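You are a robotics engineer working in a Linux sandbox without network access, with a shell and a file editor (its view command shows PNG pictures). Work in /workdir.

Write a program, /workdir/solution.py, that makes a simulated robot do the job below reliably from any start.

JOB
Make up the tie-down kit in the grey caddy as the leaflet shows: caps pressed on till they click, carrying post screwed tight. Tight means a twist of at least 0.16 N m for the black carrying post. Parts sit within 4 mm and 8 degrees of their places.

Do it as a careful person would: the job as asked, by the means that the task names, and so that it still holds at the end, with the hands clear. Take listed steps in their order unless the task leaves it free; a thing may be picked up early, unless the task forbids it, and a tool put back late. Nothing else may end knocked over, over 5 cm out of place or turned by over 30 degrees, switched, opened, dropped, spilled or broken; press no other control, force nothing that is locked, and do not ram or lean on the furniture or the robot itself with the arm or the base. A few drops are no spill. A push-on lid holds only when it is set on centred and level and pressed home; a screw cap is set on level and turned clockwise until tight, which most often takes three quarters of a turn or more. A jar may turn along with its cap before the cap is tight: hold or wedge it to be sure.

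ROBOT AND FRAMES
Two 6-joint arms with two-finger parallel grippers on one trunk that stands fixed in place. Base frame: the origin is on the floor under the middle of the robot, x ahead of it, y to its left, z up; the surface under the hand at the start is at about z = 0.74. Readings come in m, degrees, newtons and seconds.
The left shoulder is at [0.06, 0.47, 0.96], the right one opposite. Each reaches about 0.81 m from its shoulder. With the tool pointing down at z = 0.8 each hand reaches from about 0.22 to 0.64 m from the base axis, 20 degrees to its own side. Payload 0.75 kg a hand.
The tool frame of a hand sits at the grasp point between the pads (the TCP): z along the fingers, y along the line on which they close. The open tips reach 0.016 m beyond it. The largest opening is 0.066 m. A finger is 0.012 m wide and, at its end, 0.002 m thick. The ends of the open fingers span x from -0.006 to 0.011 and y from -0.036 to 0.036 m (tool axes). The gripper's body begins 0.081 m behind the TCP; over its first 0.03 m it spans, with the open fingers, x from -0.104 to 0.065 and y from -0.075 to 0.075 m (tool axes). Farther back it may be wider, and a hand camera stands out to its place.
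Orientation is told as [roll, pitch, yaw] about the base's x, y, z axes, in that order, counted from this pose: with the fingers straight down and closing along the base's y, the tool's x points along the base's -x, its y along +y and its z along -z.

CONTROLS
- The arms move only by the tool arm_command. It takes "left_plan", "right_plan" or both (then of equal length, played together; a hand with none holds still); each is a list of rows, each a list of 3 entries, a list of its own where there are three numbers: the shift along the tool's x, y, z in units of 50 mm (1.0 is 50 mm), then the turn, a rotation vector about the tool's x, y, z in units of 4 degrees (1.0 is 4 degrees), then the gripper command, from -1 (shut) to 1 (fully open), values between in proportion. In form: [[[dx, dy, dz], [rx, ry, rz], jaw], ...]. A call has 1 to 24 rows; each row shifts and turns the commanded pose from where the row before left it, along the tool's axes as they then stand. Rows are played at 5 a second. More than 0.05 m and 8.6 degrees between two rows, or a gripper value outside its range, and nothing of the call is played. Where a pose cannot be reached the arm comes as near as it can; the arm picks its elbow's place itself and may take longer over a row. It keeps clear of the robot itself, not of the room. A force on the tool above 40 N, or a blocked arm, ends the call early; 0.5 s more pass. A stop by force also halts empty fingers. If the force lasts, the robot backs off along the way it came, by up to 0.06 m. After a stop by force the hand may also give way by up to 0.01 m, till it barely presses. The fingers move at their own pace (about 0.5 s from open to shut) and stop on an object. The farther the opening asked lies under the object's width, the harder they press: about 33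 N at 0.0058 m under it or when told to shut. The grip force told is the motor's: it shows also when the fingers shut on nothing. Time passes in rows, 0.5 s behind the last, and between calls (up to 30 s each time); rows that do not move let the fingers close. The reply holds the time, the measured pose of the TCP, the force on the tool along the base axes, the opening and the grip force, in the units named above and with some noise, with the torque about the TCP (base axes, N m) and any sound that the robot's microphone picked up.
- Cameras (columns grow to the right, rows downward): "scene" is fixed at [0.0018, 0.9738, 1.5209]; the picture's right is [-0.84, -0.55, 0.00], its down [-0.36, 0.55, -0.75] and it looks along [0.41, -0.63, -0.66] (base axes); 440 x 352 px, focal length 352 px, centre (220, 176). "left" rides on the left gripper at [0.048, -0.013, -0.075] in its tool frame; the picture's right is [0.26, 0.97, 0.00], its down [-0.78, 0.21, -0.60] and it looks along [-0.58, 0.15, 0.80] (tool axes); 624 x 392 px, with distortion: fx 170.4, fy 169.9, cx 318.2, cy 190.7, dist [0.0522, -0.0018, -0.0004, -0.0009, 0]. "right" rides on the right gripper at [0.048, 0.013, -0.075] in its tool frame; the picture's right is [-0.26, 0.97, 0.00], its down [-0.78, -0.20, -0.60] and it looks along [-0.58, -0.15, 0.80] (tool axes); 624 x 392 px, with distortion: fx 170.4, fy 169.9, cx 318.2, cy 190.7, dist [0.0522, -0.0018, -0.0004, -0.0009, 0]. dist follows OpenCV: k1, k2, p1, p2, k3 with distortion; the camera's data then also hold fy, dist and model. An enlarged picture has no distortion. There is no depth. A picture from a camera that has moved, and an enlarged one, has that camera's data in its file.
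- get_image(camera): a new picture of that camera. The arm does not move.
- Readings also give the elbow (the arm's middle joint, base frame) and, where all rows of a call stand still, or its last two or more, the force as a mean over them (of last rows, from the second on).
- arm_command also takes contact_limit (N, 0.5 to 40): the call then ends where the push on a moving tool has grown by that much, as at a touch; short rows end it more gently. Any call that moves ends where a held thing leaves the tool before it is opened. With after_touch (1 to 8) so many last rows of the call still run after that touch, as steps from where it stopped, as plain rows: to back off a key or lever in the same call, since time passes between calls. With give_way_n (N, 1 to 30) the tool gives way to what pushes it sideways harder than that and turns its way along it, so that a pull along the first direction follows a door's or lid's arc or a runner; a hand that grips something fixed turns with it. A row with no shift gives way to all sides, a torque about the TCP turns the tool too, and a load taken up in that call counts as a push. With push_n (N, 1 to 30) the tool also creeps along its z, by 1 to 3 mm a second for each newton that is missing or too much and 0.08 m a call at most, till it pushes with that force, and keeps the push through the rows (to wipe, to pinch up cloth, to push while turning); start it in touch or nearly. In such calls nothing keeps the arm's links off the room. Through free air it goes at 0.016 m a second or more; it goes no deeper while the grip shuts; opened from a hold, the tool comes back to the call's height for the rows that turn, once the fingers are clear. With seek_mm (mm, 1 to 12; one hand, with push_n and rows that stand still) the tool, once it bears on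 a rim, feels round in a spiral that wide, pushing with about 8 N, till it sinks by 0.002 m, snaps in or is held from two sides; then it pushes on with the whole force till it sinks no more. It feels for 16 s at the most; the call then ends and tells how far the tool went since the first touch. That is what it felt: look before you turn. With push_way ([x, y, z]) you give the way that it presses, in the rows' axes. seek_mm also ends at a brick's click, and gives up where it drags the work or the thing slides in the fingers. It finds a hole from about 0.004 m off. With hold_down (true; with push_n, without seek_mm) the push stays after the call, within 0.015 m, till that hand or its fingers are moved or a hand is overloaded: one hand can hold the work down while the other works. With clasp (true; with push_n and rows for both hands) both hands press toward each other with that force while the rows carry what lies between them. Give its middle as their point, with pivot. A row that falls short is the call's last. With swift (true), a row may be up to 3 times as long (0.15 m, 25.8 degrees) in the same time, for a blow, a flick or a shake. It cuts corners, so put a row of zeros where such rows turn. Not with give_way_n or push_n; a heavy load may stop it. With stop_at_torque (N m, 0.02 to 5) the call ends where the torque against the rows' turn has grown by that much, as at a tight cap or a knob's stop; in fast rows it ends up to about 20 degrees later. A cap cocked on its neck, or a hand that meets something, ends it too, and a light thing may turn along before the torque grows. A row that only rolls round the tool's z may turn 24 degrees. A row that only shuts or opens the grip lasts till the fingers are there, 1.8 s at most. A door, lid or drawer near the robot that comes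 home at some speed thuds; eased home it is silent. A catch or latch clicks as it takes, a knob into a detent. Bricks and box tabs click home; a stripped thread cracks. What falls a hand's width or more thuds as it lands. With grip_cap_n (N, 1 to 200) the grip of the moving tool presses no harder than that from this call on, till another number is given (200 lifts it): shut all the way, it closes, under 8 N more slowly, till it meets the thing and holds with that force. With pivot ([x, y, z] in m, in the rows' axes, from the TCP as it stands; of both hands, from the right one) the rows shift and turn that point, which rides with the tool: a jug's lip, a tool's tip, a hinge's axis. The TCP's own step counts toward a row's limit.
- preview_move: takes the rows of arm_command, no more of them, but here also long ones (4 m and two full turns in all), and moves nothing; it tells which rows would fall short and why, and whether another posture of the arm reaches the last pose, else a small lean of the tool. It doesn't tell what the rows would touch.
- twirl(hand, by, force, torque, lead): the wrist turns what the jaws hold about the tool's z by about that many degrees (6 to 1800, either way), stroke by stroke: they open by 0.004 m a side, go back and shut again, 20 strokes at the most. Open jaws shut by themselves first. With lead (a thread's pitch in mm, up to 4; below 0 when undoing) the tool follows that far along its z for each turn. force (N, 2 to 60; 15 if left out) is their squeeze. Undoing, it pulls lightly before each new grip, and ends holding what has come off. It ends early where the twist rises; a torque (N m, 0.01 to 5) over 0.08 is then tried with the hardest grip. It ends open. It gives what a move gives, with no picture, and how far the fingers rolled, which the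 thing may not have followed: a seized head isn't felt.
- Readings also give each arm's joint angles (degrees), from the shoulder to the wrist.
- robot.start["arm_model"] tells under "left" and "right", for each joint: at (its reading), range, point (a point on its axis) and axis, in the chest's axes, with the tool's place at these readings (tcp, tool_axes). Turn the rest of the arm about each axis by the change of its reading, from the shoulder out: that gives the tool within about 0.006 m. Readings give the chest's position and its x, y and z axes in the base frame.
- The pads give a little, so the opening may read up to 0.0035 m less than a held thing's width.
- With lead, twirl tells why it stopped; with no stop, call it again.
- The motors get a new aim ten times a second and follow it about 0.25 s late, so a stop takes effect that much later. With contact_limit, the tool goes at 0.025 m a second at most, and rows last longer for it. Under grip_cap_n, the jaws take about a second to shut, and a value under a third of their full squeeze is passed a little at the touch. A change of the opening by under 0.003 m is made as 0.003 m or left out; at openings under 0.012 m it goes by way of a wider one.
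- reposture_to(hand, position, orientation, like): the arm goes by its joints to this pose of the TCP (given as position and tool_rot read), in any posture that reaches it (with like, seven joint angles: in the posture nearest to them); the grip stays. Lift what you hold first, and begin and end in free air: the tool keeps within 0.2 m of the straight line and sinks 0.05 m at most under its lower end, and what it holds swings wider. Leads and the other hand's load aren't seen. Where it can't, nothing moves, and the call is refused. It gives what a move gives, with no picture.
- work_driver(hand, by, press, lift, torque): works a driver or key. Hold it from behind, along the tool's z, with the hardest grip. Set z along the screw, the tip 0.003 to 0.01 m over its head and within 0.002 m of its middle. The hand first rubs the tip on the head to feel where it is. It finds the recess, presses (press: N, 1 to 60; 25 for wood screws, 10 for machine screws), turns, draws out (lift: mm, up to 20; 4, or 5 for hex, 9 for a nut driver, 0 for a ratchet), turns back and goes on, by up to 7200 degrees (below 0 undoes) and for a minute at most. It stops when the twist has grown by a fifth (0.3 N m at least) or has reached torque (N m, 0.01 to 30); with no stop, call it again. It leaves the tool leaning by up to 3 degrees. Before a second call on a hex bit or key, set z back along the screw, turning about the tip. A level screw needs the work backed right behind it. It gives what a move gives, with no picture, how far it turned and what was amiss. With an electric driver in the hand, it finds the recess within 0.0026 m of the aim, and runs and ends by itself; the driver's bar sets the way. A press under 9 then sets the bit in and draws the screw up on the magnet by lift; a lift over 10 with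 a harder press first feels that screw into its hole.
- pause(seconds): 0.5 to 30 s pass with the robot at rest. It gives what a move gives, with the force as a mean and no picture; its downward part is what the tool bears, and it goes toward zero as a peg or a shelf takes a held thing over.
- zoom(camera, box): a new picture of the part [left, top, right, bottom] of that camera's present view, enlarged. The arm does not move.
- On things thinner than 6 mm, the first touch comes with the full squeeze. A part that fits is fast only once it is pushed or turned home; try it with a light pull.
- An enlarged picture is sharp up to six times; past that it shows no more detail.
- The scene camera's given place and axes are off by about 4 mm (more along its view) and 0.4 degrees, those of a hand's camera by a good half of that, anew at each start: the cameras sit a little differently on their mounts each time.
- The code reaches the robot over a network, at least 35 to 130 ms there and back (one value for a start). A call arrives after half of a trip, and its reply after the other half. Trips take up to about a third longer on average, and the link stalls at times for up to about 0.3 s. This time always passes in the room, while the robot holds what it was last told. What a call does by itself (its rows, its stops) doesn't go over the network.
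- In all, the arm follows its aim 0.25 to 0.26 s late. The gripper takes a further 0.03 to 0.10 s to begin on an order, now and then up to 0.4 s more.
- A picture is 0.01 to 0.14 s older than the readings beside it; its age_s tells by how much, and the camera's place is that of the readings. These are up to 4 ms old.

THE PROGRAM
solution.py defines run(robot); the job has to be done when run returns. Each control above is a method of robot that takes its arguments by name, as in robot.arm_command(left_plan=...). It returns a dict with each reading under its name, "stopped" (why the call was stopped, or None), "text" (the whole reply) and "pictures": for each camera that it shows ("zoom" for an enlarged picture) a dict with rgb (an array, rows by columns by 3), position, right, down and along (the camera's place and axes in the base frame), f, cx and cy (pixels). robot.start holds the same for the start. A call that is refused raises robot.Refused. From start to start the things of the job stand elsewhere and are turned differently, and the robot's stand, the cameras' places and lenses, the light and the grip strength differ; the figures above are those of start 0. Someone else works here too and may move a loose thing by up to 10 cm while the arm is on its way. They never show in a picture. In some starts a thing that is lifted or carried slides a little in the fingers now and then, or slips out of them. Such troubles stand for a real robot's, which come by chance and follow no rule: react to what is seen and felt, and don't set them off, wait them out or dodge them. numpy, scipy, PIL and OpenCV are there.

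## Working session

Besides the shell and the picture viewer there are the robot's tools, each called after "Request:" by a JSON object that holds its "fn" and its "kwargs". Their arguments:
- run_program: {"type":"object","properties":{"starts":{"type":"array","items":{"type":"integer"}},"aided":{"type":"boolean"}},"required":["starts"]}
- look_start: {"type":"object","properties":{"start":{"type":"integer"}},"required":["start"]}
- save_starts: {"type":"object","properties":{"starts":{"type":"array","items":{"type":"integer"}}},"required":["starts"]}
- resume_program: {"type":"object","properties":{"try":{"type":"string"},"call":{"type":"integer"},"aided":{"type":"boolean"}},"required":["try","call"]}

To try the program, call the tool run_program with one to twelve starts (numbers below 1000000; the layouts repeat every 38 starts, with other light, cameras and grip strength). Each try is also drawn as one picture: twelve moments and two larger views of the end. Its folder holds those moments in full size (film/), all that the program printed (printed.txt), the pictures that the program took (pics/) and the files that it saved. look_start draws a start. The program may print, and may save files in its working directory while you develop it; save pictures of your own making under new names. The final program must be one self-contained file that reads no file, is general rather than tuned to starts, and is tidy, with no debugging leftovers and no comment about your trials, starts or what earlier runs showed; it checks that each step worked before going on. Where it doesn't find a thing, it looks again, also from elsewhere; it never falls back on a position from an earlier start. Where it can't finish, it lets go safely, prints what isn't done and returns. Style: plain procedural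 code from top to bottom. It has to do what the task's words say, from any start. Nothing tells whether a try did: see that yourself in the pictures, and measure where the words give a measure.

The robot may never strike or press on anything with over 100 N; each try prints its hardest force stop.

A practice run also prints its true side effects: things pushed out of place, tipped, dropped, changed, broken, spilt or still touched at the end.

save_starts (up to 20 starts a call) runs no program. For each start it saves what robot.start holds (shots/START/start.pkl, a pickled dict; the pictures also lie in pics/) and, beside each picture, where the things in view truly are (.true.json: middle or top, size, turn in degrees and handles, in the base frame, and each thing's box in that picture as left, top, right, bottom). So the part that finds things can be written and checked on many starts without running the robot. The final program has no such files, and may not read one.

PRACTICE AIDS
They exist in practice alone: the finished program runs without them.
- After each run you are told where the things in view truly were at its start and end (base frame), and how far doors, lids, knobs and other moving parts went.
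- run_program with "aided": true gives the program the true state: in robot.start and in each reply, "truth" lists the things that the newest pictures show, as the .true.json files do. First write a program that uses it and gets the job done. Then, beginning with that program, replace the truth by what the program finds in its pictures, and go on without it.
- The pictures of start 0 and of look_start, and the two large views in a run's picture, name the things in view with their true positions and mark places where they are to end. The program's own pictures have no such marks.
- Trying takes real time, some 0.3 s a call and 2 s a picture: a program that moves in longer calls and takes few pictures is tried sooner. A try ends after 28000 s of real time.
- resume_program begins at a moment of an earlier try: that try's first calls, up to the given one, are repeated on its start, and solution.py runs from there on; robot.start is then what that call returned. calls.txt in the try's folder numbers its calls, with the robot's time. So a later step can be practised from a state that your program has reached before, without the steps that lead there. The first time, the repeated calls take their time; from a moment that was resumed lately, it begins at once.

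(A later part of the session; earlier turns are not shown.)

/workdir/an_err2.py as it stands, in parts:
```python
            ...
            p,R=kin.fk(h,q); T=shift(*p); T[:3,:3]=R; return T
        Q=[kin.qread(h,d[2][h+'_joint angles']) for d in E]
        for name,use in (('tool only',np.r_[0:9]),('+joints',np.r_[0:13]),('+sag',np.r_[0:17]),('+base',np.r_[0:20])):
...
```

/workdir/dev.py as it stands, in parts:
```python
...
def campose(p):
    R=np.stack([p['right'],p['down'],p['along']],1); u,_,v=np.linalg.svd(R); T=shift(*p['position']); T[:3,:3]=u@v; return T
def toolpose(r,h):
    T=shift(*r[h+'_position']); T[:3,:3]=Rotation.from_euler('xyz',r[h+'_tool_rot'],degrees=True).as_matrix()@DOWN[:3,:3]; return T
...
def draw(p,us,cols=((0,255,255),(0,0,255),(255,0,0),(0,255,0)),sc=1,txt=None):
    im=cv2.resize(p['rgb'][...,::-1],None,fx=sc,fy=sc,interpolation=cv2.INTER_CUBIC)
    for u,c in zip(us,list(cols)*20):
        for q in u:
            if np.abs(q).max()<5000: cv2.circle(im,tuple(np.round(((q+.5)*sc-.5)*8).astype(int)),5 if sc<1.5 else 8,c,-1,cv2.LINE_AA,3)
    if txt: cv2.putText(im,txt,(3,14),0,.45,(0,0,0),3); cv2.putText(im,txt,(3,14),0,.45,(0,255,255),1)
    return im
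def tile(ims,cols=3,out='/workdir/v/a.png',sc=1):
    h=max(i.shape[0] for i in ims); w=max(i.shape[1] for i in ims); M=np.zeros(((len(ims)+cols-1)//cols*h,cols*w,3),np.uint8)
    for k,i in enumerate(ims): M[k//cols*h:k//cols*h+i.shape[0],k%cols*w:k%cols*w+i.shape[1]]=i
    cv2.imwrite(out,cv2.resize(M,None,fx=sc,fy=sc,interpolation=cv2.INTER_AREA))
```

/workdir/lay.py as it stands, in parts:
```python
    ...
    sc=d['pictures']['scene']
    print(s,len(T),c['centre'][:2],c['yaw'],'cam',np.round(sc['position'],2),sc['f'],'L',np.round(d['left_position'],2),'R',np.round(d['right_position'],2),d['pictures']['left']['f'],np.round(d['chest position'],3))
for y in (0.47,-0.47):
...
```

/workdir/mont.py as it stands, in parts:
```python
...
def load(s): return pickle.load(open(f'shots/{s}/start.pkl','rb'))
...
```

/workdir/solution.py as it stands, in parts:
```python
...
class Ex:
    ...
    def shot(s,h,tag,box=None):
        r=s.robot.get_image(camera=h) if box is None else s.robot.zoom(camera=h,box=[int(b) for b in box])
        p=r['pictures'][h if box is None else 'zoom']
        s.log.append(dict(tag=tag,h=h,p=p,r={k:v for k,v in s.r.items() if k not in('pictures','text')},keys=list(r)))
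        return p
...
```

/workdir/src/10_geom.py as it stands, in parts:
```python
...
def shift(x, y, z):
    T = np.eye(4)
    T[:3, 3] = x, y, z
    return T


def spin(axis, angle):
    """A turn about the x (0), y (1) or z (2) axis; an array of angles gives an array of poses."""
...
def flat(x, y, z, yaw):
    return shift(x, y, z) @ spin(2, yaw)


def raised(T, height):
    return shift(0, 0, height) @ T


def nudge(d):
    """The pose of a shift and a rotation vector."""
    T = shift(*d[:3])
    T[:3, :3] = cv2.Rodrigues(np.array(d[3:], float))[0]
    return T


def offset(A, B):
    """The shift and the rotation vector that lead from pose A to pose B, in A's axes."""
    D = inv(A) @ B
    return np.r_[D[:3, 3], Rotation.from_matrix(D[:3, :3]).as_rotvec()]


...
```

```bash
cd /workdir; cat > src/40_arm.py <<'E'

# ---------------------------------------------------------------- the arms

UPPER_ARM, FOREARM, HAND = np.hypot(0.3, 0.05955), 0.3, 0.1997
CRANK = np.arctan2(0.05955, 0.3)
LIMITS = np.array([[-150, 150], [-60, 68], [26, 168], [-80, 80], [10, 123], [-172, 172]]) * DEG
OPEN = 0.066

cell = {}
arms = {hand: {} for hand in HANDS}


class Trouble(Exception):
    """A step has failed; it may be tried again."""


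def shoulder(hand):
    return np.array([0.06, 0.47 * SIDE[hand], 0.96])


def forward(hand, q):
    """The tool's pose, as the motors read it, for joint angles."""
    q = np.moveaxis(q, -1, 0)
    return (shift(*shoulder(hand)) @ spin(2, q[0]) @ spin(1, q[1] + CRANK) @ shift(0, 0, UPPER_ARM)
            @ spin(1, q[2] - CRANK) @ shift(0, 0, FOREARM) @ spin(2, q[3]) @ spin(1, q[4]) @ spin(2, q[5])
            @ shift(0, 0, HAND))


def backward(hand, T):
    """The joint angles for one or many poses; out of reach, the elbow comes out straight."""
    x, y, z = np.moveaxis(T[..., :3, 3] - HAND * T[..., :3, 2] - shoulder(hand), -1, 0)
    waist, far, slope = np.arctan2(y, x), np.sqrt(x * x + y * y + z * z), np.arctan2(np.hypot(x, y), z)
    upper = slope - np.arccos(np.clip((UPPER_ARM ** 2 + far ** 2 - FOREARM ** 2) / (2 * UPPER_ARM * far), -1, 1))
    fore = slope + np.arccos(np.clip((FOREARM ** 2 + far ** 2 - UPPER_ARM ** 2) / (2 * FOREARM * far), -1, 1))
    M = spin(1, -fore) @ spin(2, -waist) @ T
    return np.stack([waist, upper - CRANK, fore - upper + CRANK, np.arctan2(M[..., 1, 2], M[..., 0, 2]),
                     np.arccos(np.clip(M[..., 2, 2], -1, 1)), np.arctan2(M[..., 2, 1], -M[..., 2, 0])], -1)


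def true_tool(hand, q, errors=None):
    """Where the tool truly is. An arm's errors are a shift of its base, six joint offsets and a tool offset."""
    e = arms[hand]["errors"] if errors is None else errors
    return shift(*e[:3]) @ forward(hand, q + e[3:9]) @ nudge(e[9:])


def joints_for(hand, T):
    e = arms[hand]["errors"]
    return backward(hand, shift(*-e[:3]) @ T @ inv(nudge(e[9:]))) - e[3:9]


def tool(hand):
    return true_tool(hand, arms[hand]["q"])


def leeway(q):
    """The angle by which the joints keep within their limits."""
    return np.minimum(q - LIMITS[:, 0], LIMITS[:, 1] - q).min(-1)


def take_readings(reply):
    for hand in HANDS:
        if hand + "_position" in reply:
            T = shift(*reply[hand + "_position"])
            T[:3, :3] = Rotation.from_euler("xyz", reply[hand + "_tool_rot"], degrees=True).as_matrix()
            arms[hand].update(q=backward(hand, T @ DOWN), gap=reply[hand + "_finger_gap"])
    return reply


def usual_lag(q):
    """Reading minus command for joints that come to rest after a move backward (row 0) and forward (row 1)."""
    elbow = UPPER_ARM * np.sin(q[1] + CRANK)
    wrist = FOREARM * np.sin(q[1] + q[2])
    middle = np.array([0, 0.6, 0, -0.55, 0.15, 0.2])
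    half = np.array([0.2, 1.2, 0.45, 0.05, 0.3, 0.25])
    return np.array([middle + half, middle - half]) * DEG


def follow(hand, path, gap=None, **options):
    """Leads the joints through a list of angles, with each command ahead by what friction and weight take off it."""
    arm = arms[hand]
    arm["asked"] = arm["asked"] if gap is None else gap
    jaw = float(np.clip(2 * arm["asked"] / OPEN - 1, -1, 1))
    start = reached = arm["q"]
    rows, ways = [], np.zeros(6, int)
    for q in path:
        moving = np.abs(q - reached) > 0.04 * DEG
        ways = np.where(moving, q > reached, ways)
        reached = np.where(moving, q, reached)
        aim = np.where(moving, q - (usual_lag(q) + arm["lag"])[ways, range(6)], arm["aim"])
        whole = offset(forward(hand, arm["aim"]), forward(hand, aim))
        pieces = int(max(norm(whole[:3]) / 0.048, norm(whole[3:]) / (8.3 * DEG))) + 1
        poses = forward(hand, np.linspace(arm["aim"], aim, pieces + 1))
        for step in map(offset, poses, poses[1:]):
            rows.append([list(step[:3] / 0.05), list(step[3:] / (4 * DEG)), jaw])
        arm["aim"] = aim
    for first in range(0, len(rows), 24):
        reply = take_readings(cell["robot"].arm_command(**{hand + "_plan": rows[first:first + 24]}, **options))
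        if reply["stopped"]:
            return reply
    surprise = arm["q"] - arm["aim"] - (usual_lag(arm["q"]) + arm["lag"])[ways, range(6)]
    driven = (reached != start) & (np.abs(surprise) < 1.5 * DEG)
    arm["lag"][ways, range(6)] += 0.6 * surprise * driven
    return reply


def eased(length):
    """Fractions of a way that takes this many rows at full speed, with a soft start and a soft end."""
    n = int(length * 1.3) + 2
    speed = np.minimum(1, np.minimum(np.arange(n) + 1, (n - np.arange(n) - 0.6) * 0.7) / 2)
    return np.cumsum(speed) / speed.sum()


def line(hand, A, B, step=0.03):
    """Joint angles along the straight way between two poses of the tool."""
    d = offset(A, B)
    fractions = eased(max(norm(d[:3]) / step, norm(d[3:]) / (7 * DEG)))
    return list(joints_for(hand, np.array([A @ nudge(d * t) for t in fractions])))
E
cat > build.py <<'E'
#!/usr/bin/env python3
"""build.py [extra.py ...]: solution.py = src/*.py (+ extras for development)"""
import glob,sys
t='\n'.join(open(f).read().rstrip('\n')+'\n' for f in sorted(glob.glob('/workdir/src/*.py'))+sys.argv[1:])
open('/workdir/solution.py','w').write(t); compile(t,'solution.py','exec'); print(len(t.splitlines()),'lines')
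E
mkdir -p x; cat > x/lag.py <<'E'
import pickle
def run(robot):
    cell['robot']=robot; take_readings(robot.start); D=[]; P=[]
    for h in HANDS: arms[h].update(errors=np.zeros(15),aim=arms[h]['q'].copy(),lag=np.zeros((2,6)),asked=OPEN)
    def pose(h,az,r,z,tilt=0,roll=0):
        s=shoulder(h); return flat(s[0],s[1],z,az*DEG*SIDE[h])@shift(r,0,0)@spin(1,-tilt*DEG)@DOWN@spin(2,roll*DEG)
    def sweep(h,T):
        q0=arms[h]['q']; q1=joints_for(h,T); d=offset(tool(h),T)
        return follow(h,[q0+(q1-q0)*t for t in eased(max(norm(d[:3])/.04,np.abs(q1-q0).max()/DEG/7.5))])
    def resync(h):
        T=forward(h,arms[h]['q']); rot=Rotation.from_matrix((T@DOWN)[:3,:3]).as_euler('xyz',degrees=True)
        r=robot.reposture_to(hand=h,position=list(T[:3,3]),orientation=list(rot),like=robot.last[h+'_joint angles'])
        q=arms[h]['q']; take_readings(r); arms[h]['aim']=q.copy(); print('resync',(arms[h]['q']-q)/DEG,r['t'],r['stopped']); return r
    np.set_printoptions(precision=2,suppress=True,linewidth=200)
    class W:
        def __getattr__(s,n):
            def f(**k):
                r=getattr(robot,n)(**k); robot.last=r if 't' in r else robot.last; return r
            return f
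    robot.last=robot.start; cell['robot']=W()
    for h in HANDS:
        r=resync(h)
    print(r['text'])
    def shot(h,tag,box):
        r=robot.zoom(camera=h,box=box); P.append(dict(tag=tag,h=h,p=r['pictures']['zoom'],r={k:v for k,v in robot.last.items() if k not in('pictures','text')}))
    sweep('right',pose('right',0,.25,1.05))
    rng=np.random.default_rng(int(abs(robot.start['left_position'][0])*1e4))
    for h in HANDS:
        for az,r in ((-55,.36),(-20,.3),(20,.3),(35,.42),(0,.42),(-35,.45)):
            sweep(h,pose(h,az,r,1.0,-12)); shot(h,f'sv{h}{az}',[0,0,624,392])
        for k in range(26):
            while True:
                az,r,z=rng.uniform(-65,-5) if h=='left' else rng.uniform(-70,-30),rng.uniform(.18,.7),rng.uniform(.86,.92)
                T=pose(h,az,r,z,max(0,(r-.55)*260) if rng.random()<.7 else rng.uniform(-10,35),rng.uniform(-90,90))
                if leeway(joints_for(h,T))>0 and leeway(joints_for(h,raised(T,.05)))>0 and T[0,3]<.5 and T[0,3]>.28: break
            r=sweep(h,raised(T,.05))
            for d in ([0,0,.02],[0,0,0],[0,0,-.005],list(rng.normal(0,.003,2))+[-.01],[0,0,.02],[0,0,.035],list(rng.normal(0,.02,2))+[.03]):
                G=shift(*d)@T; q0=arms[h]['q'].copy()
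                if leeway(joints_for(h,G))<0: continue
                r=follow(h,line(h,tool(h),G))
                D.append(dict(h=h,q0=q0,goal=joints_for(h,G),q=arms[h]['q'].copy(),aim=arms[h]['aim'].copy(),F=r[h+'_force'],err=(tool(h)[:3,3]-G[:3,3])/MM,stop=r['stopped'],t=r['t']))
                if r['stopped']: print(r['text']); resync(h)
        sweep(h,pose(h,0,.25,1.05))
    for b in ([0,0,624,200],[200,0,420,392],[250,60,354,125]): shot('left','box',b); print(b,{k:(v if k!='rgb' else v.shape) for k,v in P[-1]['p'].items()})
    pickle.dump(D,open('lag.pkl','wb')); pickle.dump(P,open('log.pkl','wb'))
E
python3 build.py x/lag.py
```

```text
483 lines
```

Request:
{"fn": "run_program", "kwargs": {"starts": [0,5,21]}}

```text
start 0: the program ran to its end; ended at 597 s after 449 calls; force stops 0; side effects: none; picture: runs/010_start0/film.png
truly, at the start (base frame, m): grey strap caddy middle [0.454, 0.263, 0.775], turned -91.0 degrees; black corner guard middle [0.393, 0.643, 0.762], turned -57.0 degrees; blue strap coil middle [0.605, 0.59, 0.752], turned 178.0 degrees; red strap hook middle [0.497, 0.027, 0.744], turned -86.0 degrees; cam buckle middle [0.307, 0.323, 0.747], turned -15.0 degrees; black corner guard middle [0.482, 0.697, 0.762], turned 155.0 degrees; blue strap coil middle [0.509, 0.486, 0.752], turned -109.0 degrees; red strap hook middle [0.449, -0.122, 0.744], turned 124.0 degrees; cam buckle middle [0.397, -0.282, 0.747], turned -144.0 degrees; black corner guard middle [0.306, 0.683, 0.762], turned -162.0 degrees; yellow strap coil middle [0.633, 0.686, 0.752], turned -20.0 degrees; red strap hook middle [0.27, -0.09, 0.744], turned -87.0 degrees; cam buckle middle [0.597, -0.222, 0.747], turned -102.0 degrees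; black corner guard middle [0.475, 0.611, 0.762], turned -82.0 degrees; yellow strap coil middle [0.388, 0.565, 0.752], turned 2.0 degrees; red strap hook middle [0.572, -0.12, 0.744], turned 48.0 degrees
truly, at the end (base frame, m): grey strap caddy middle [0.504, 0.271, 0.775], turned -91.0 degrees; black corner guard middle [0.393, 0.643, 0.762], turned -57.0 degrees; blue strap coil middle [0.605, 0.59, 0.752], turned 178.0 degrees; red strap hook middle [0.497, 0.027, 0.744], turned -86.0 degrees; cam buckle middle [0.307, 0.323, 0.747], turned -15.0 degrees; black corner guard middle [0.482, 0.697, 0.762], turned 155.0 degrees; blue strap coil middle [0.509, 0.486, 0.752], turned -109.0 degrees; red strap hook middle [0.449, -0.122, 0.744], turned 124.0 degrees; cam buckle middle [0.397, -0.282, 0.747], turned -144.0 degrees; black corner guard middle [0.306, 0.683, 0.762], turned -162.0 degrees; yellow strap coil middle [0.633, 0.686, 0.752], turned -20.0 degrees; red strap hook middle [0.27, -0.09, 0.744], turned -87.0 degrees; black corner guard middle [0.475, 0.611, 0.762], turned -82.0 degrees; yellow strap coil middle [0.388, 0.565, 0.752], turned 2.0 degrees; cam buckle middle [0.469, -0.265, 0.747], turned -177.0 degrees; orange spindle cap middle [0.393, 0.476, 0.748], turned -63.0 degrees
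resync [-0.    0.09 -0.   -0.04  0.05 -0.01] 0.8 None
resync [-0.01  0.08  0.   -0.05  0.   -0.02] 1.6 None
t: 1.6
left_position: [0.2611, 0.1275, 1.0868]
left_tool_rot: [0.6, 0.4, -0.1]
left_force: [-0.4, -0.2, 1.3]
left_ft_torque: [0.0, 0.0, -0.02]
left_finger_gap: 0.066
left_gripper_force: 0.0
left_joint angles: [59.6, 8.3, 0.0, 74.4, 0.0, 98.1, 59.5]
left_elbow: [0.1119, 0.3819, 1.2481]
right_position: [0.2634, -0.1225, 1.0713]
right_tool_rot: [-0.6, 0.3, 0.0]
right_force: [-0.3, -0.1, 1.7]
right_ft_torque: [0.0, 0.02, 0.03]
right_finger_gap: 0.066
right_gripper_force: 0.2
right_joint angles: [59.7, 9.1, 0.0, 76.3, 0.0, 95.4, 59.6]
right_elbow: [0.114, -0.378, 1.247]
chest position: [0.0001, -0.0001, 0.9599]
chest axes: [[1.0, 0.0, 0.0], [0.0, 1.0, 0.0], [0.0, 0.0, 1.0]]
[0, 0, 624, 200] {'position': array([0.25, 0.46, 1.14]), 'right': array([-0.26,  0.97, -0.02]), 'down': array([0.74, 0.21, 0.64]), 'along': array([ 0.63,  0.15, -0.76]), 'f': 191.8, 'cx': 316.0, 'cy': 214.6, 'age_s': 0.038, 'rgb': (388, 624, 3)}
[200, 0, 420, 392] {'position': array([0.25, 0.46, 1.14]), 'right': array([-0.26,  0.97, -0.02]), 'down': array([0.74, 0.21, 0.64]), 'along': array([ 0.63,  0.15, -0.76]), 'f': 178.4, 'cx': 319.8, 'cy': 189.2, 'age_s': 0.047, 'rgb': (388, 624, 3)}
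[250, 60, 354, 125] {'position': array([0.25, 0.46, 1.14]), 'right': array([-0.26,  0.97, -0.02]), 'down': array([0.74, 0.21, 0.64]), 'along': array([ 0.63,  0.15, -0.76]), 'f': 1037.0, 'cx': 408.0, 'cy': 778.4, 'age_s': 0.017, 'rgb': (388, 624, 3)}

start 5: the program ran to its end; ended at 592 s after 452 calls; force stops 0; side effects: none; picture: runs/010_start5/film.png
truly, at the start (base frame, m): grey strap caddy middle [0.525, 0.204, 0.775], turned -91.0 degrees; black corner guard middle [0.46, 0.576, 0.762], turned -134.0 degrees; blue strap coil middle [0.372, 0.569, 0.752], turned 34.0 degrees; red strap hook middle [0.526, -0.092, 0.744], turned -66.0 degrees; cam buckle middle [0.325, 0.176, 0.747], turned -59.0 degrees; black corner guard middle [0.372, 0.461, 0.762], turned -179.0 degrees; blue strap coil middle [0.765, 0.511, 0.752], turned -17.0 degrees; red strap hook middle [0.408, -0.278, 0.744], turned 29.0 degrees; cam buckle middle [0.322, -0.179, 0.747], turned -171.0 degrees; black corner guard middle [0.716, 0.673, 0.762], turned -65.0 degrees; yellow strap coil middle [0.443, 0.712, 0.752], turned -15.0 degrees; red strap hook middle [0.611, -0.069, 0.744], turned -91.0 degrees; cam buckle middle [0.34, 0.022, 0.747], turned 109.0 degrees; black corner guard middle [0.34, 0.273, 0.762], turned -88.0 degrees; yellow strap coil middle [0.676, 0.52, 0.752], turned -126.0 degrees; red strap hook middle [0.548, -0.305, 0.744], turned -56.0 degrees
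truly, at the end (base frame, m): grey strap caddy middle [0.525, 0.204, 0.775], turned -91.0 degrees; black corner guard middle [0.46, 0.576, 0.762], turned -134.0 degrees; blue strap coil middle [0.372, 0.569, 0.752], turned 34.0 degrees; red strap hook middle [0.526, -0.092, 0.744], turned -66.0 degrees; cam buckle middle [0.325, 0.176, 0.747], turned -59.0 degrees; black corner guard middle [0.372, 0.461, 0.762], turned -179.0 degrees; blue strap coil middle [0.765, 0.511, 0.752], turned -17.0 degrees; red strap hook middle [0.408, -0.278, 0.744], turned 29.0 degrees; cam buckle middle [0.322, -0.179, 0.747], turned -171.0 degrees; black corner guard middle [0.716, 0.673, 0.762], turned -65.0 degrees; yellow strap coil middle [0.443, 0.712, 0.752], turned -15.0 degrees; cam buckle middle [0.34, 0.022, 0.747], turned 109.0 degrees; black corner guard middle [0.34, 0.273, 0.762], turned -88.0 degrees; yellow strap coil middle [0.676, 0.52, 0.752], turned -126.0 degrees; red strap hook middle [0.548, -0.305, 0.744], turned -56.0 degrees; cam buckle middle [0.588, -0.203, 0.747], turned -71.0 degrees
resync [-0.06  0.05  0.08  0.07 -0.07 -0.07] 0.8 None
resync [ 0.02  0.33 -0.11  0.03  0.14  0.02] 1.6 None
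t: 1.6
left_position: [0.3751, 0.185, 1.0009]
left_tool_rot: [0.6, 0.5, -0.1]
left_force: [-0.4, -0.8, 1.2]
left_ft_torque: [0.01, 0.02, -0.04]
left_finger_gap: 0.066
left_gripper_force: 0.0
left_joint angles: [42.2, 13.9, 0.0, 83.0, -0.1, 83.9, 42.1]
left_elbow: [0.156, 0.3828, 1.237]
right_position: [0.2794, -0.0782, 1.0666]
right_tool_rot: [-0.9, 0.5, 0.0]
right_force: [0.5, 0.1, 1.4]
right_ft_torque: [-0.05, 0.06, -0.03]
right_finger_gap: 0.066
right_gripper_force: 0.1
right_joint angles: [60.7, 19.4, 0.0, 62.4, 0.0, 99.3, 60.7]
right_elbow: [0.1359, -0.3339, 1.2232]
chest position: [0.0001, 0.0002, 0.9601]
chest axes: [[1.0, 0.0, 0.0], [0.0, 1.0, 0.0], [0.0, 0.0, 1.0]]
[0, 0, 624, 200] {'position': array([0.26, 0.46, 1.13]), 'right': array([-0.26,  0.97, -0.01]), 'down': array([0.77, 0.21, 0.61]), 'along': array([ 0.59,  0.15, -0.8 ]), 'f': 191.8, 'cx': 316.0, 'cy': 214.6, 'age_s': 0.019, 'rgb': (388, 624, 3)}
[200, 0, 420, 392] {'position': array([0.26, 0.46, 1.13]), 'right': array([-0.26,  0.97, -0.01]), 'down': array([0.77, 0.21, 0.61]), 'along': array([ 0.59,  0.15, -0.8 ]), 'f': 178.4, 'cx': 319.8, 'cy': 189.2, 'age_s': 0.022, 'rgb': (388, 624, 3)}
[250, 60, 354, 125] {'position': array([0.26, 0.46, 1.13]), 'right': array([-0.26,  0.97, -0.01]), 'down': array([0.77, 0.21, 0.61]), 'along': array([ 0.59,  0.15, -0.8 ]), 'f': 1037.0, 'cx': 408.0, 'cy': 778.4, 'age_s': 0.045, 'rgb': (388, 624, 3)}

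start 21: the program ran to its end; ended at 772 s after 457 calls; force stops 1, the hardest at 40 N; side effects: none; picture: runs/010_start21/film.png
truly, at the start (base frame, m): grey strap caddy middle [0.546, 0.093, 0.775], turned -80.0 degrees; black corner guard middle [0.342, 0.333, 0.762], turned 95.0 degrees; blue strap coil middle [0.492, 0.345, 0.752], turned -164.0 degrees; red strap hook middle [0.508, -0.432, 0.744], turned 160.0 degrees; cam buckle middle [0.452, -0.212, 0.747], turned 74.0 degrees; black corner guard middle [0.48, 0.646, 0.762], turned -20.0 degrees; blue strap coil middle [0.569, 0.349, 0.752], turned -85.0 degrees; red strap hook middle [0.536, -0.297, 0.744], turned -98.0 degrees; cam buckle middle [0.623, -0.227, 0.747], turned 179.0 degrees; black corner guard middle [0.553, 0.51, 0.762], turned 109.0 degrees; yellow strap coil middle [0.677, 0.396, 0.752], turned -133.0 degrees; red strap hook middle [0.587, -0.144, 0.744], turned -21.0 degrees; cam buckle middle [0.346, -0.262, 0.747], turned -111.0 degrees; black corner guard middle [0.377, 0.512, 0.762], turned 178.0 degrees; yellow strap coil middle [0.478, 0.431, 0.752], turned -86.0 degrees; red strap hook middle [0.641, -0.327, 0.744], turned -61.0 degrees
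truly, at the end (base frame, m): grey strap caddy middle [0.546, 0.093, 0.775], turned -80.0 degrees; black corner guard middle [0.342, 0.333, 0.762], turned 95.0 degrees; blue strap coil middle [0.492, 0.345, 0.752], turned -164.0 degrees; red strap hook middle [0.508, -0.432, 0.744], turned 160.0 degrees; cam buckle middle [0.452, -0.212, 0.747], turned 74.0 degrees; black corner guard middle [0.48, 0.646, 0.762], turned -20.0 degrees; blue strap coil middle [0.569, 0.349, 0.752], turned -85.0 degrees; red strap hook middle [0.536, -0.297, 0.744], turned -98.0 degrees; cam buckle middle [0.623, -0.227, 0.747], turned 179.0 degrees; black corner guard middle [0.553, 0.51, 0.762], turned 109.0 degrees; yellow strap coil middle [0.677, 0.396, 0.752], turned -133.0 degrees; red strap hook middle [0.587, -0.144, 0.744], turned -21.0 degrees; cam buckle middle [0.346, -0.262, 0.747], turned -111.0 degrees; black corner guard middle [0.377, 0.512, 0.762], turned 178.0 degrees; yellow strap coil middle [0.478, 0.431, 0.752], turned -86.0 degrees; red strap hook middle [0.641, -0.327, 0.744], turned -61.0 degrees
resync [ 0.    0.1   0.01 -0.05  0.02  0.02] 0.8 None
resync [ 0.03  0.1  -0.01 -0.07  0.04  0.03] 1.6 None
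t: 1.6
left_position: [0.3849, 0.627, 0.941]
left_tool_rot: [-0.9, 1.9, 0.0]
left_force: [-0.5, 0.3, 1.6]
left_ft_torque: [0.05, -0.02, -0.01]
left_finger_gap: 0.0659
left_gripper_force: 0.1
left_joint angles: [-25.7, 5.9, 0.0, 106.0, -0.1, 70.3, -25.8]
left_elbow: [0.1411, 0.509, 1.252]
right_position: [0.4227, -0.3592, 1.0606]
right_tool_rot: [-0.4, 0.6, 0.1]
right_force: [-0.6, 0.1, 1.2]
right_ft_torque: [0.02, 0.04, -0.01]
right_finger_gap: 0.0659
right_gripper_force: 0.1
right_joint angles: [17.1, 4.3, 0.0, 84.6, -0.1, 91.8, 16.9]
right_elbow: [0.138, -0.446, 1.2552]
chest position: [-0.0002, 0.0001, 0.9601]
chest axes: [[1.0, 0.0, 0.0], [0.0, 1.0, 0.0], [0.0, 0.0, 1.0]]
[0, 0, 624, 200] {'position': array([0.22, 0.45, 1.14]), 'right': array([-0.05,  1.  , -0.01]), 'down': array([0.79, 0.05, 0.61]), 'along': array([ 0.61,  0.02, -0.79]), 'f': 191.8, 'cx': 316.0, 'cy': 214.6, 'age_s': 0.037, 'rgb': (388, 624, 3)}
[200, 0, 420, 392] {'position': array([0.22, 0.45, 1.14]), 'right': array([-0.05,  1.  , -0.01]), 'down': array([0.79, 0.05, 0.61]), 'along': array([ 0.61,  0.02, -0.79]), 'f': 178.4, 'cx': 319.8, 'cy': 189.2, 'age_s': 0.04, 'rgb': (388, 624, 3)}
[250, 60, 354, 125] {'position': array([0.22, 0.45, 1.14]), 'right': array([-0.05,  1.  , -0.01]), 'down': array([0.79, 0.05, 0.61]), 'along': array([ 0.61,  0.02, -0.79]), 'f': 1037.0, 'cx': 408.0, 'cy': 778.4, 'age_s': 0.023, 'rgb': (388, 624, 3)}
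```

```bash
cd /workdir; cat > /tmp/a.py <<'E'
exec(open('dev.py').read())
for n in range(0,40,2):
    s=pickle.load(open(f'shots/{n}/start.pkl','rb'))
    p=s['pictures']['left']; M=inv(toolpose(s,'left'))@campose(p); print(n,M[:3,3]*1000,M[:3,2],M[:3,0],p['f'],p['rgb'].shape,end=' | ')
    p=s['pictures']['right']; M=inv(toolpose(s,'right'))@campose(p); print(M[:3,3]*1000,p['f'])
for n in (0,5,21):
    D=pickle.load(open(f'runs/010_start{n}/lag.pkl','rb'))
    E=np.array([d['err'] for d in D]); print(n,len(D),np.sqrt((E**2).mean(0)),np.abs(E).max(0))
    if n==21:
        for d in D[::7]: print(d['h'],d['t'],d['goal']/DEG,(d['q']-d['aim'])/DEG,d['err'],d['F'])
E
python3 /tmp/a.py; grep -n -i -B2 -A2 "stop\|force" runs/010_start21/calls.txt | head
```

```text
0 [ 47.87 -13.23 -75.07] [-0.58  0.15  0.8 ] [0.26 0.97 0.  ] 170.4 (392, 624, 3) | [ 47.49  12.75 -74.77] 170.4
2 [ 47.86 -12.25 -75.09] [-0.58  0.15  0.8 ] [0.26 0.97 0.  ] 170.4 (392, 624, 3) | [ 47.8   12.46 -74.76] 170.4
4 [ 47.7  -13.17 -74.84] [-0.58  0.15  0.8 ] [0.26 0.97 0.  ] 170.4 (392, 624, 3) | [ 47.88  13.13 -74.48] 170.4
6 [ 47.73 -12.07 -75.04] [-0.58  0.15  0.8 ] [0.26 0.97 0.  ] 170.4 (392, 624, 3) | [ 47.69  12.38 -74.72] 170.4
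8 [ 47.23 -12.5  -74.83] [-0.57  0.15  0.8 ] [ 0.26  0.97 -0.  ] 170.4 (392, 624, 3) | [ 47.8   12.73 -74.58] 170.4
10 [ 47.6  -13.27 -75.14] [-0.58  0.15  0.8 ] [ 0.25  0.97 -0.  ] 170.4 (392, 624, 3) | [ 47.75  12.85 -74.8 ] 170.4
12 [ 48.2  -12.53 -75.48] [-0.58  0.15  0.8 ] [0.26 0.97 0.  ] 170.4 (392, 624, 3) | [ 47.29  12.62 -74.99] 170.4
14 [ 48.46 -12.86 -75.09] [-0.58  0.15  0.8 ] [0.26 0.97 0.  ] 170.4 (392, 624, 3) | [ 47.56  12.75 -74.55] 170.4
16 [ 47.34 -11.66 -75.07] [-0.58  0.15  0.8 ] [ 0.26  0.97 -0.  ] 170.4 (392, 624, 3) | [ 47.66  12.72 -74.57] 170.4
18 [ 48.46 -12.86 -75.09] [-0.58  0.15  0.8 ] [ 0.26  0.97 -0.  ] 170.4 (392, 624, 3) | [ 47.52  12.72 -74.41] 170.4
20 [ 48.3  -12.36 -75.25] [-0.57  0.15  0.81] [ 0.26  0.97 -0.  ] 170.4 (392, 624, 3) | [ 47.47  12.37 -74.51] 170.4
22 [ 47.85 -12.64 -74.84] [-0.58  0.15  0.8 ] [ 0.26  0.97 -0.  ] 170.4 (392, 624, 3) | [ 47.65  12.49 -74.55] 170.4
24 [ 48.23 -12.13 -75.09] [-0.58  0.15  0.8 ] [ 0.26  0.97 -0.  ] 170.4 (392, 624, 3) | [ 47.63  12.43 -74.6 ] 170.4
26 [ 47.1  -12.69 -75.21] [-0.58  0.15  0.8 ] [ 0.26  0.97 -0.  ] 170.4 (392, 624, 3) | [ 47.72  12.49 -74.83] 170.4
28 [ 47.92 -13.05 -75.08] [-0.58  0.15  0.8 ] [0.26 0.97 0.  ] 170.4 (392, 624, 3) | [ 47.49  12.75 -74.87] 170.4
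30 [ 48.32 -12.95 -74.98] [-0.58  0.15  0.8 ] [0.26 0.97 0.  ] 170.4 (392, 624, 3) | [ 47.53  12.83 -74.5 ] 170.4
32 [ 47.15 -12.48 -74.88] [-0.58  0.15  0.8 ] [0.26 0.97 0.  ] 170.4 (392, 624, 3) | [ 47.73  12.87 -74.45] 170.4
34 [ 47.19 -12.38 -75.21] [-0.58  0.15  0.8 ] [0.26 0.97 0.  ] 170.4 (392, 624, 3) | [ 47.93  12.66 -74.67] 170.4
36 [ 48.1  -12.63 -75.35] [-0.58  0.15  0.8 ] [0.25 0.97 0.  ] 170.4 (392, 624, 3) | [ 47.41  12.7  -74.54] 170.4
38 [ 47.63 -11.97 -75.25] [-0.58  0.15  0.8 ] [0.26 0.97 0.  ] 170.4 (392, 624, 3) | [ 47.59  12.75 -74.47] 170.4
0 364 [0.75 0.8  2.2 ] [ 2.48  3.48 12.89]
5 364 [0.76 0.83 2.26] [ 3.25  3.84 14.06]
21 362 [56.27 19.3  14.08] [129.84  50.01  25.71]
left 24.1 [-39.49  13.62  99.54   0.    66.84 -67.88] [-10.46  -7.99   7.09  -0.6    0.28  -0.95] [-71.17 -27.37  22.45] [-2.6, 3.7, -0.6]
left 42.6 [-52.58  36.29  66.4   -0.    46.96  57.49] [-11.26  -8.09   9.9    1.44  -2.05  -2.66] [-112.84  -33.57   24.31] [-2.7, 7.2, -0.5]
left 62.1 [-15.77  21.01  87.58  -0.    71.41  66.32] [-8.3  -7.94  8.95 -1.45 -1.07  1.65] [-57.97 -47.71  18.01] [-4.8, 2.8, -0.8]
left 80.2 [ -7.73   5.22 119.41  -0.    55.36 -59.25] [-6.79 -8.11  6.92 -2.04  0.91  3.61] [-45.2  -31.24  16.97] [-4.2, 0.1, -0.4]
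left 97.3 [-14.47   3.14 128.03  -0.    19.37  62.01] [-7.85 -8.41  6.49 -4.88  1.96  5.08] [-53.63 -41.36  16.99] [-4.6, 1.1, 0.3]
left 116.6 [-30.34  -4.29 123.59  -0.    60.7  -88.14] [-9.83 -9.27  5.85 -0.92  2.31  0.11] [-57.28 -15.69  20.62] [-2.7, 2.3, -0.3]
left 133.1 [-36.62  36.33  64.89   0.    78.78  26.96] [-10.37  -9.46  12.26  -0.42  -3.3   -1.09] [-88.52 -39.7   23.01] [-4.4, 5.9, -1.0]
left 149.4 [-27.33 -10.   134.56   0.    55.44  42.99] [-9.56 -9.92  5.34 -1.17  3.21  0.48] [-51.2  -14.45  19.5 ] [-2.4, 0.9, 1.2]
left 161.9 [ -8.6  -16.94 137.51  -0.    59.43  15.33] [-5.9  -9.88  4.6  -1.77  4.47  4.13] [-40.61 -14.71  17.45] [-1.6, 0.3, 0.8]
left 175.6 [-37.05  28.09  73.28  -0.    78.64   6.01] [-10.21  -8.85  10.25  -0.69  -2.16  -0.75] [-82.99 -34.02  22.78] [-4.1, 4.7, -1.8]
left 191.8 [-42.72  45.14  53.91   0.    78.4  -16.64] [-10.6   -9.66  13.52  -0.55  -4.17  -1.24] [-99.52 -38.14  23.37] [-4.9, 6.3, -0.5]
left 208.8 [-60.19  49.42  47.97  -0.    54.41 -22.18] [-11.65  -8.75  11.85   1.58  -3.41  -3.19] [-126.96  -21.78   23.54] [-3.2, 7.7, 0.0]
left 229.1 [-24.07  -9.89 128.25   0.    56.9  -72.84] [-9.23 -9.49  5.61 -1.26  3.    0.91] [-57.04 -17.89  17.85] [-3.4, 0.3, 0.1]
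left 248.0 [-59.71  48.95  48.8    0.    54.31  79.92] [-11.57  -9.56  13.79   1.64  -5.14  -3.1 ] [-126.15  -14.     19.16] [-3.5, 8.6, -1.2]
left 270.0 [-20.05  -6.88 130.03   0.    56.85 -62.  ] [-8.54 -9.3   6.38 -1.36  2.27  1.75] [-54.23 -17.63  15.38] [-4.5, 1.9, -0.8]
left 286.3 [-60.89  38.02  64.4    0.    77.58 -29.22] [-11.96  -7.97   9.83   0.27  -2.72  -2.8 ] [-105.62   -8.6    23.74] [-1.7, 4.8, -0.1]
left 304.8 [-20.99 -16.87 147.62  -0.    35.91  69.73] [ -8.55 -11.9    5.24  -1.89   5.33   2.11] [-51.46 -14.07  17.16] [-1.2, 0.4, 1.5]
left 323.2 [-58.6   24.44  91.2    0.    64.36 -67.88] [-12.21  -7.18   7.37   0.38  -0.8   -3.15] [-97.16  -7.04  22.24] [-2.4, 5.1, 0.0]
left 339.7 [-11.82   4.14 125.43   0.    50.43 -50.27] [-8.06 -8.57  7.21 -1.72  0.96  2.35] [-48.57 -29.23  16.7 ] [-4.2, 1.2, 0.1]
left 354.4 [-36.74  28.99  80.01   0.    75.28 -87.79] [-10.5   -8.46  10.12  -0.52  -2.44  -1.13] [-82.39 -33.09  21.3 ] [-5.0, 4.3, -1.1]
left 372.0 [-32.9   -2.11 125.11   0.    35.85  13.45] [-10.57  -9.09   6.42  -0.14   1.96  -1.22] [-71.24 -25.86  18.14] [-3.1, 1.5, -0.2]
left 387.4 [-39.83 -11.06 135.33   0.    32.26  74.16] [-12.65  -9.75   5.7    1.99   3.27  -4.94] [-74.86 -17.71  16.06] [-3.2, 4.0, -0.2]
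left 403.5 [-33.7   -2.01 120.98   0.    61.03   4.98] [-11.04  -8.99   6.49  -0.72   1.49  -1.62] [-70.3  -22.17  18.32] [-2.9, 3.1, -0.7]
left 418.3 [-45.47  11.51 109.42   0.    59.07 -12.33] [-11.98  -7.76   6.68  -0.35   0.43  -2.68] [-81.04 -18.96  20.91] [-2.9, 4.2, -0.2]
left 433.9 [-12.52  19.83  98.05   0.    62.12   8.59] [-8.25 -7.93  8.93 -1.45 -1.03  1.93] [-55.12 -44.83  17.36] [-4.7, 1.7, -0.1]
left 450.4 [-46.17  16.21 105.27   0.    28.01 -66.29] [-11.93  -7.96   7.66   2.57  -0.31  -4.51] [-97.61 -32.16  21.84] [-2.6, 4.5, 0.1]
right 484.6 [68.44 51.19 44.96 -0.   49.56 78.25] [-0.44  0.74 -0.5   1.    0.52  0.05] [0.51 1.65 5.76] [1.4, 3.3, 2.3]
right 495.1 [ 47.09   9.16 115.49   0.    55.34  18.98] [-0.47  0.02  0.21  1.26  0.14 -1.27] [-0.58 -0.09  0.71] [1.7, 2.0, 2.3]
right 506.2 [53.23 45.71 47.83 -0.   72.01 75.05] [-0.36  3.22 -1.12  1.07  1.08  0.13] [-0.08  1.08 -1.17] [7.1, 8.7, 1.8]
right 515.3 [62.22 46.61 52.5   0.   67.79 45.04] [-0.39  0.37  0.21  1.    0.08 -0.58] [-1.74  0.88  1.64] [1.3, 2.2, 2.9]
right 524.9 [38.85 36.21 73.97  0.   69.82 13.06] [-0.33  0.47  0.49  0.63 -0.11 -0.26] [ 0.27  0.56 -0.25] [0.9, -0.2, 2.6]
right 534.8 [54.36 45.65 49.88  0.   72.22 13.76] [-0.13  3.03  0.2   0.75  0.36 -0.18] [ 0.25 -0.77 -1.29] [6.5, 9.5, 0.5]
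right 543.8 [57.87 46.73 50.19  0.   65.96 46.18] [-0.12  0.38  0.23  0.78  0.34  0.03] [-1.44  1.39  1.41] [2.0, 1.5, 3.0]
right 556.1 [ 47.17  47.4   50.24   0.    62.64 -68.24] [-0.39  0.9  -0.41  0.59  0.72 -0.51] [-0.14  0.26 -0.92] [2.3, 1.4, 1.8]
right 570.3 [ 35.24  -1.53 131.21  -0.    50.31  89.18] [-0.47 -0.04  0.15  0.88  0.39 -1.05] [-0.53  0.14  1.4 ] [1.7, 0.5, 2.2]
right 582.6 [ 40.29  19.74  97.21   0.    48.12 -37.23] [-0.19  0.08  0.59  0.39  0.11 -0.31] [-1.95 -0.6  -0.07] [1.5, 1.0, 1.6]
right 592.7 [ 62.35  50.17  44.16   0.    53.19 -41.9 ] [-0.16 -0.11  1.25  0.72 -0.18 -0.01] [ 0.57 -1.22 -0.67] [0.9, 2.8, 3.4]
right 605.0 [64.19 43.32 55.15  0.   89.64 76.91] [-0.37 -0.29  1.29  0.81 -0.44 -0.52] [-0.33  0.14 -0.11] [1.5, 1.0, 2.8]
right 616.0 [ 55.6   26.53  85.2   -0.    41.51 -10.94] [-0.3   0.27  0.04  1.33  0.73 -0.93] [-0.24  0.75 -0.18] [1.1, 0.6, 2.7]
right 626.7 [ 39.65   3.22 124.74   0.    21.79  64.73] [-0.16  0.22  0.03  1.2   0.5  -1.11] [-0.04  0.46  0.04] [1.6, 1.1, 2.5]
right 640.4 [ 57.78  16.61  98.4    0.    64.99 -84.91] [-0.35  0.27  0.04  0.78  0.34 -0.16] [-0.48  0.26 -0.42] [0.5, 1.6, 2.1]
right 652.9 [ 47.2   12.53 104.81  -0.    45.11  42.45] [-0.22  0.24  0.42  0.76 -0.11 -0.6 ] [-0.12 -0.21 -1.04] [1.9, 1.7, 2.3]
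right 661.9 [33.62 23.06 97.9   0.   55.44 51.41] [-0.28  0.49  0.15  0.97  0.23 -0.63] [ 0.16  0.33 -0.45] [0.1, 1.5, 2.2]
right 671.0 [32.47 26.24 85.7  -0.   68.06 71.91] [-0.14  0.66  0.72  0.43  0.1  -0.05] [-0.43 -0.91 -2.18] [-3.0, -2.2, 0.2]
right 680.3 [50.22 44.61 53.04  0.   81.22 53.3 ] [-0.46  0.48  0.28  0.7   0.41 -0.64] [-0.5   0.18  0.17] [1.3, 2.0, 2.5]
right 691.2 [ 49.49  13.71 109.93   0.    30.55  29.05] [-0.47  0.58 -0.28  1.51  0.55 -1.05] [ 0.21  1.25 -0.61] [1.2, 1.6, 2.4]
right 701.2 [55.71 46.47 56.16  0.   73.9  88.58] [-0.16  0.4   0.67  0.46 -0.07  0.06] [-0.48 -0.1  -1.57] [-1.2, -1.3, 1.8]
right 716.1 [ 48.53  47.96  52.26  -0.    61.05 -85.62] [-0.5   0.5   0.4   0.85  0.15 -0.37] [ 0.95 -0.32  0.81] [2.3, 2.0, 2.6]
right 730.5 [ 37.85   5.27 123.68  -0.    51.05  77.16] [-0.29  0.29  0.12  0.47  0.22 -0.06] [-0.3  -0.27 -0.15] [0.7, 0.6, 2.9]
right 739.7 [ 39.74   3.41 132.28  -0.    18.73  89.  ] [-0.48  0.3   0.2   2.14  0.12 -2.05] [-1.21  0.95 -0.55] [0.6, 0.2, 2.9]
right 753.4 [ 34.23  36.66  65.47   0.    77.88 -63.46] [-0.19  0.44  0.55  0.34 -0.14 -0.02] [-0.56  0.95 -0.32] [1.8, 1.5, 2.3]
right 764.6 [41.76 19.54 99.28  0.   64.96 25.39] [-0.22  0.16  0.65  0.48 -0.41 -0.04] [-0.86 -0.28 -0.81] [0.9, 1.0, 1.9]
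```

```bash
cd /workdir; head -24 runs/010_start21/calls.txt; cat > /tmp/a.py <<'E'
exec(open('dev.py').read())
P=pickle.load(open('runs/010_start21/log.pkl','rb'))
for e in P[:12]: print(e['tag'],e['r']['t'],e['r']['stopped'],e['r'][e['h']+'_position'],e['r'][e['h']+'_force'],{k:v for k,v in e['p'].items() if k in('f','cx','cy')})
tile([draw(e['p'],[],txt=e['tag']) for e in P[:12]],3,sc=.85)
E
python3 /tmp/a.py
```

```text
1 0.8 s reposture_to
2 1.6 s reposture_to
3 3.5 s arm_command
4 7.5 s arm_command
5 7.5 s zoom
6 9.7 s arm_command
7 9.7 s zoom
8 11.9 s arm_command
9 11.9 s zoom
10 13.9 s arm_command
11 13.9 s zoom
12 16.3 s arm_command
13 16.4 s zoom
14 18.8 s arm_command
15 18.8 s zoom
16 22.2 s arm_command
17 24.1 s arm_command
18 25.9 s arm_command
19 27.7 s arm_command
20 29.4 s arm_command
21 31.2 s arm_command
22 32.9 s arm_command
23 34.9 s arm_command
24 40.3 s arm_command
svleft-55 7.5 None [0.2677, 0.176, 0.9924] [-3.0, 5.5, -2.4] {'f': 178.4, 'cx': 315.7, 'cy': 189.2}
svleft-20 9.7 None [0.3424, 0.3689, 0.9984] [4.8, -1.9, 1.4] {'f': 178.4, 'cx': 315.7, 'cy': 189.2}
svleft20 11.9 None [0.3414, 0.5736, 1.0016] [0.6, -0.2, -1.9] {'f': 178.4, 'cx': 315.7, 'cy': 189.2}
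svleft35 13.9 stopped in row 7 (left hand): the force on the tool passed its limit at 40 N (the readings are from after the stop); the commanded pose is now the measured one [0.4107, 0.6722, 1.0054] [3.1, 0.6, 2.6] {'f': 178.4, 'cx': 315.7, 'cy': 189.2}
svleft0 16.3 None [0.4495, 0.4241, 1.0074] [2.0, -0.5, -1.4] {'f': 178.4, 'cx': 315.7, 'cy': 189.2}
svleft-35 18.8 None [0.3557, 0.1787, 1.0224] [-5.2, 5.2, -3.4] {'f': 178.4, 'cx': 315.7, 'cy': 189.2}
svright-55 466.8 None [0.2636, -0.1744, 0.9932] [-3.2, -5.5, -2.1] {'f': 178.4, 'cx': 315.7, 'cy': 189.2}
svright-20 469.1 None [0.3419, -0.3681, 0.9938] [4.0, 2.4, 0.2] {'f': 178.4, 'cx': 315.7, 'cy': 189.2}
svright20 471.4 None [0.3409, -0.5727, 0.9988] [0.4, 0.3, -1.9] {'f': 178.4, 'cx': 315.7, 'cy': 189.2}
svright35 473.4 None [0.4053, -0.7118, 0.9926] [-6.3, 5.3, -1.7] {'f': 178.4, 'cx': 315.7, 'cy': 189.2}
svright0 476.0 None [0.4813, -0.4698, 0.994] [5.5, 0.0, -1.3] {'f': 178.4, 'cx': 315.7, 'cy': 189.2}
svright-35 478.6 None [0.4269, -0.2106, 0.9967] [-6.7, -5.8, -2.7] {'f': 178.4, 'cx': 315.7, 'cy': 189.2}
```

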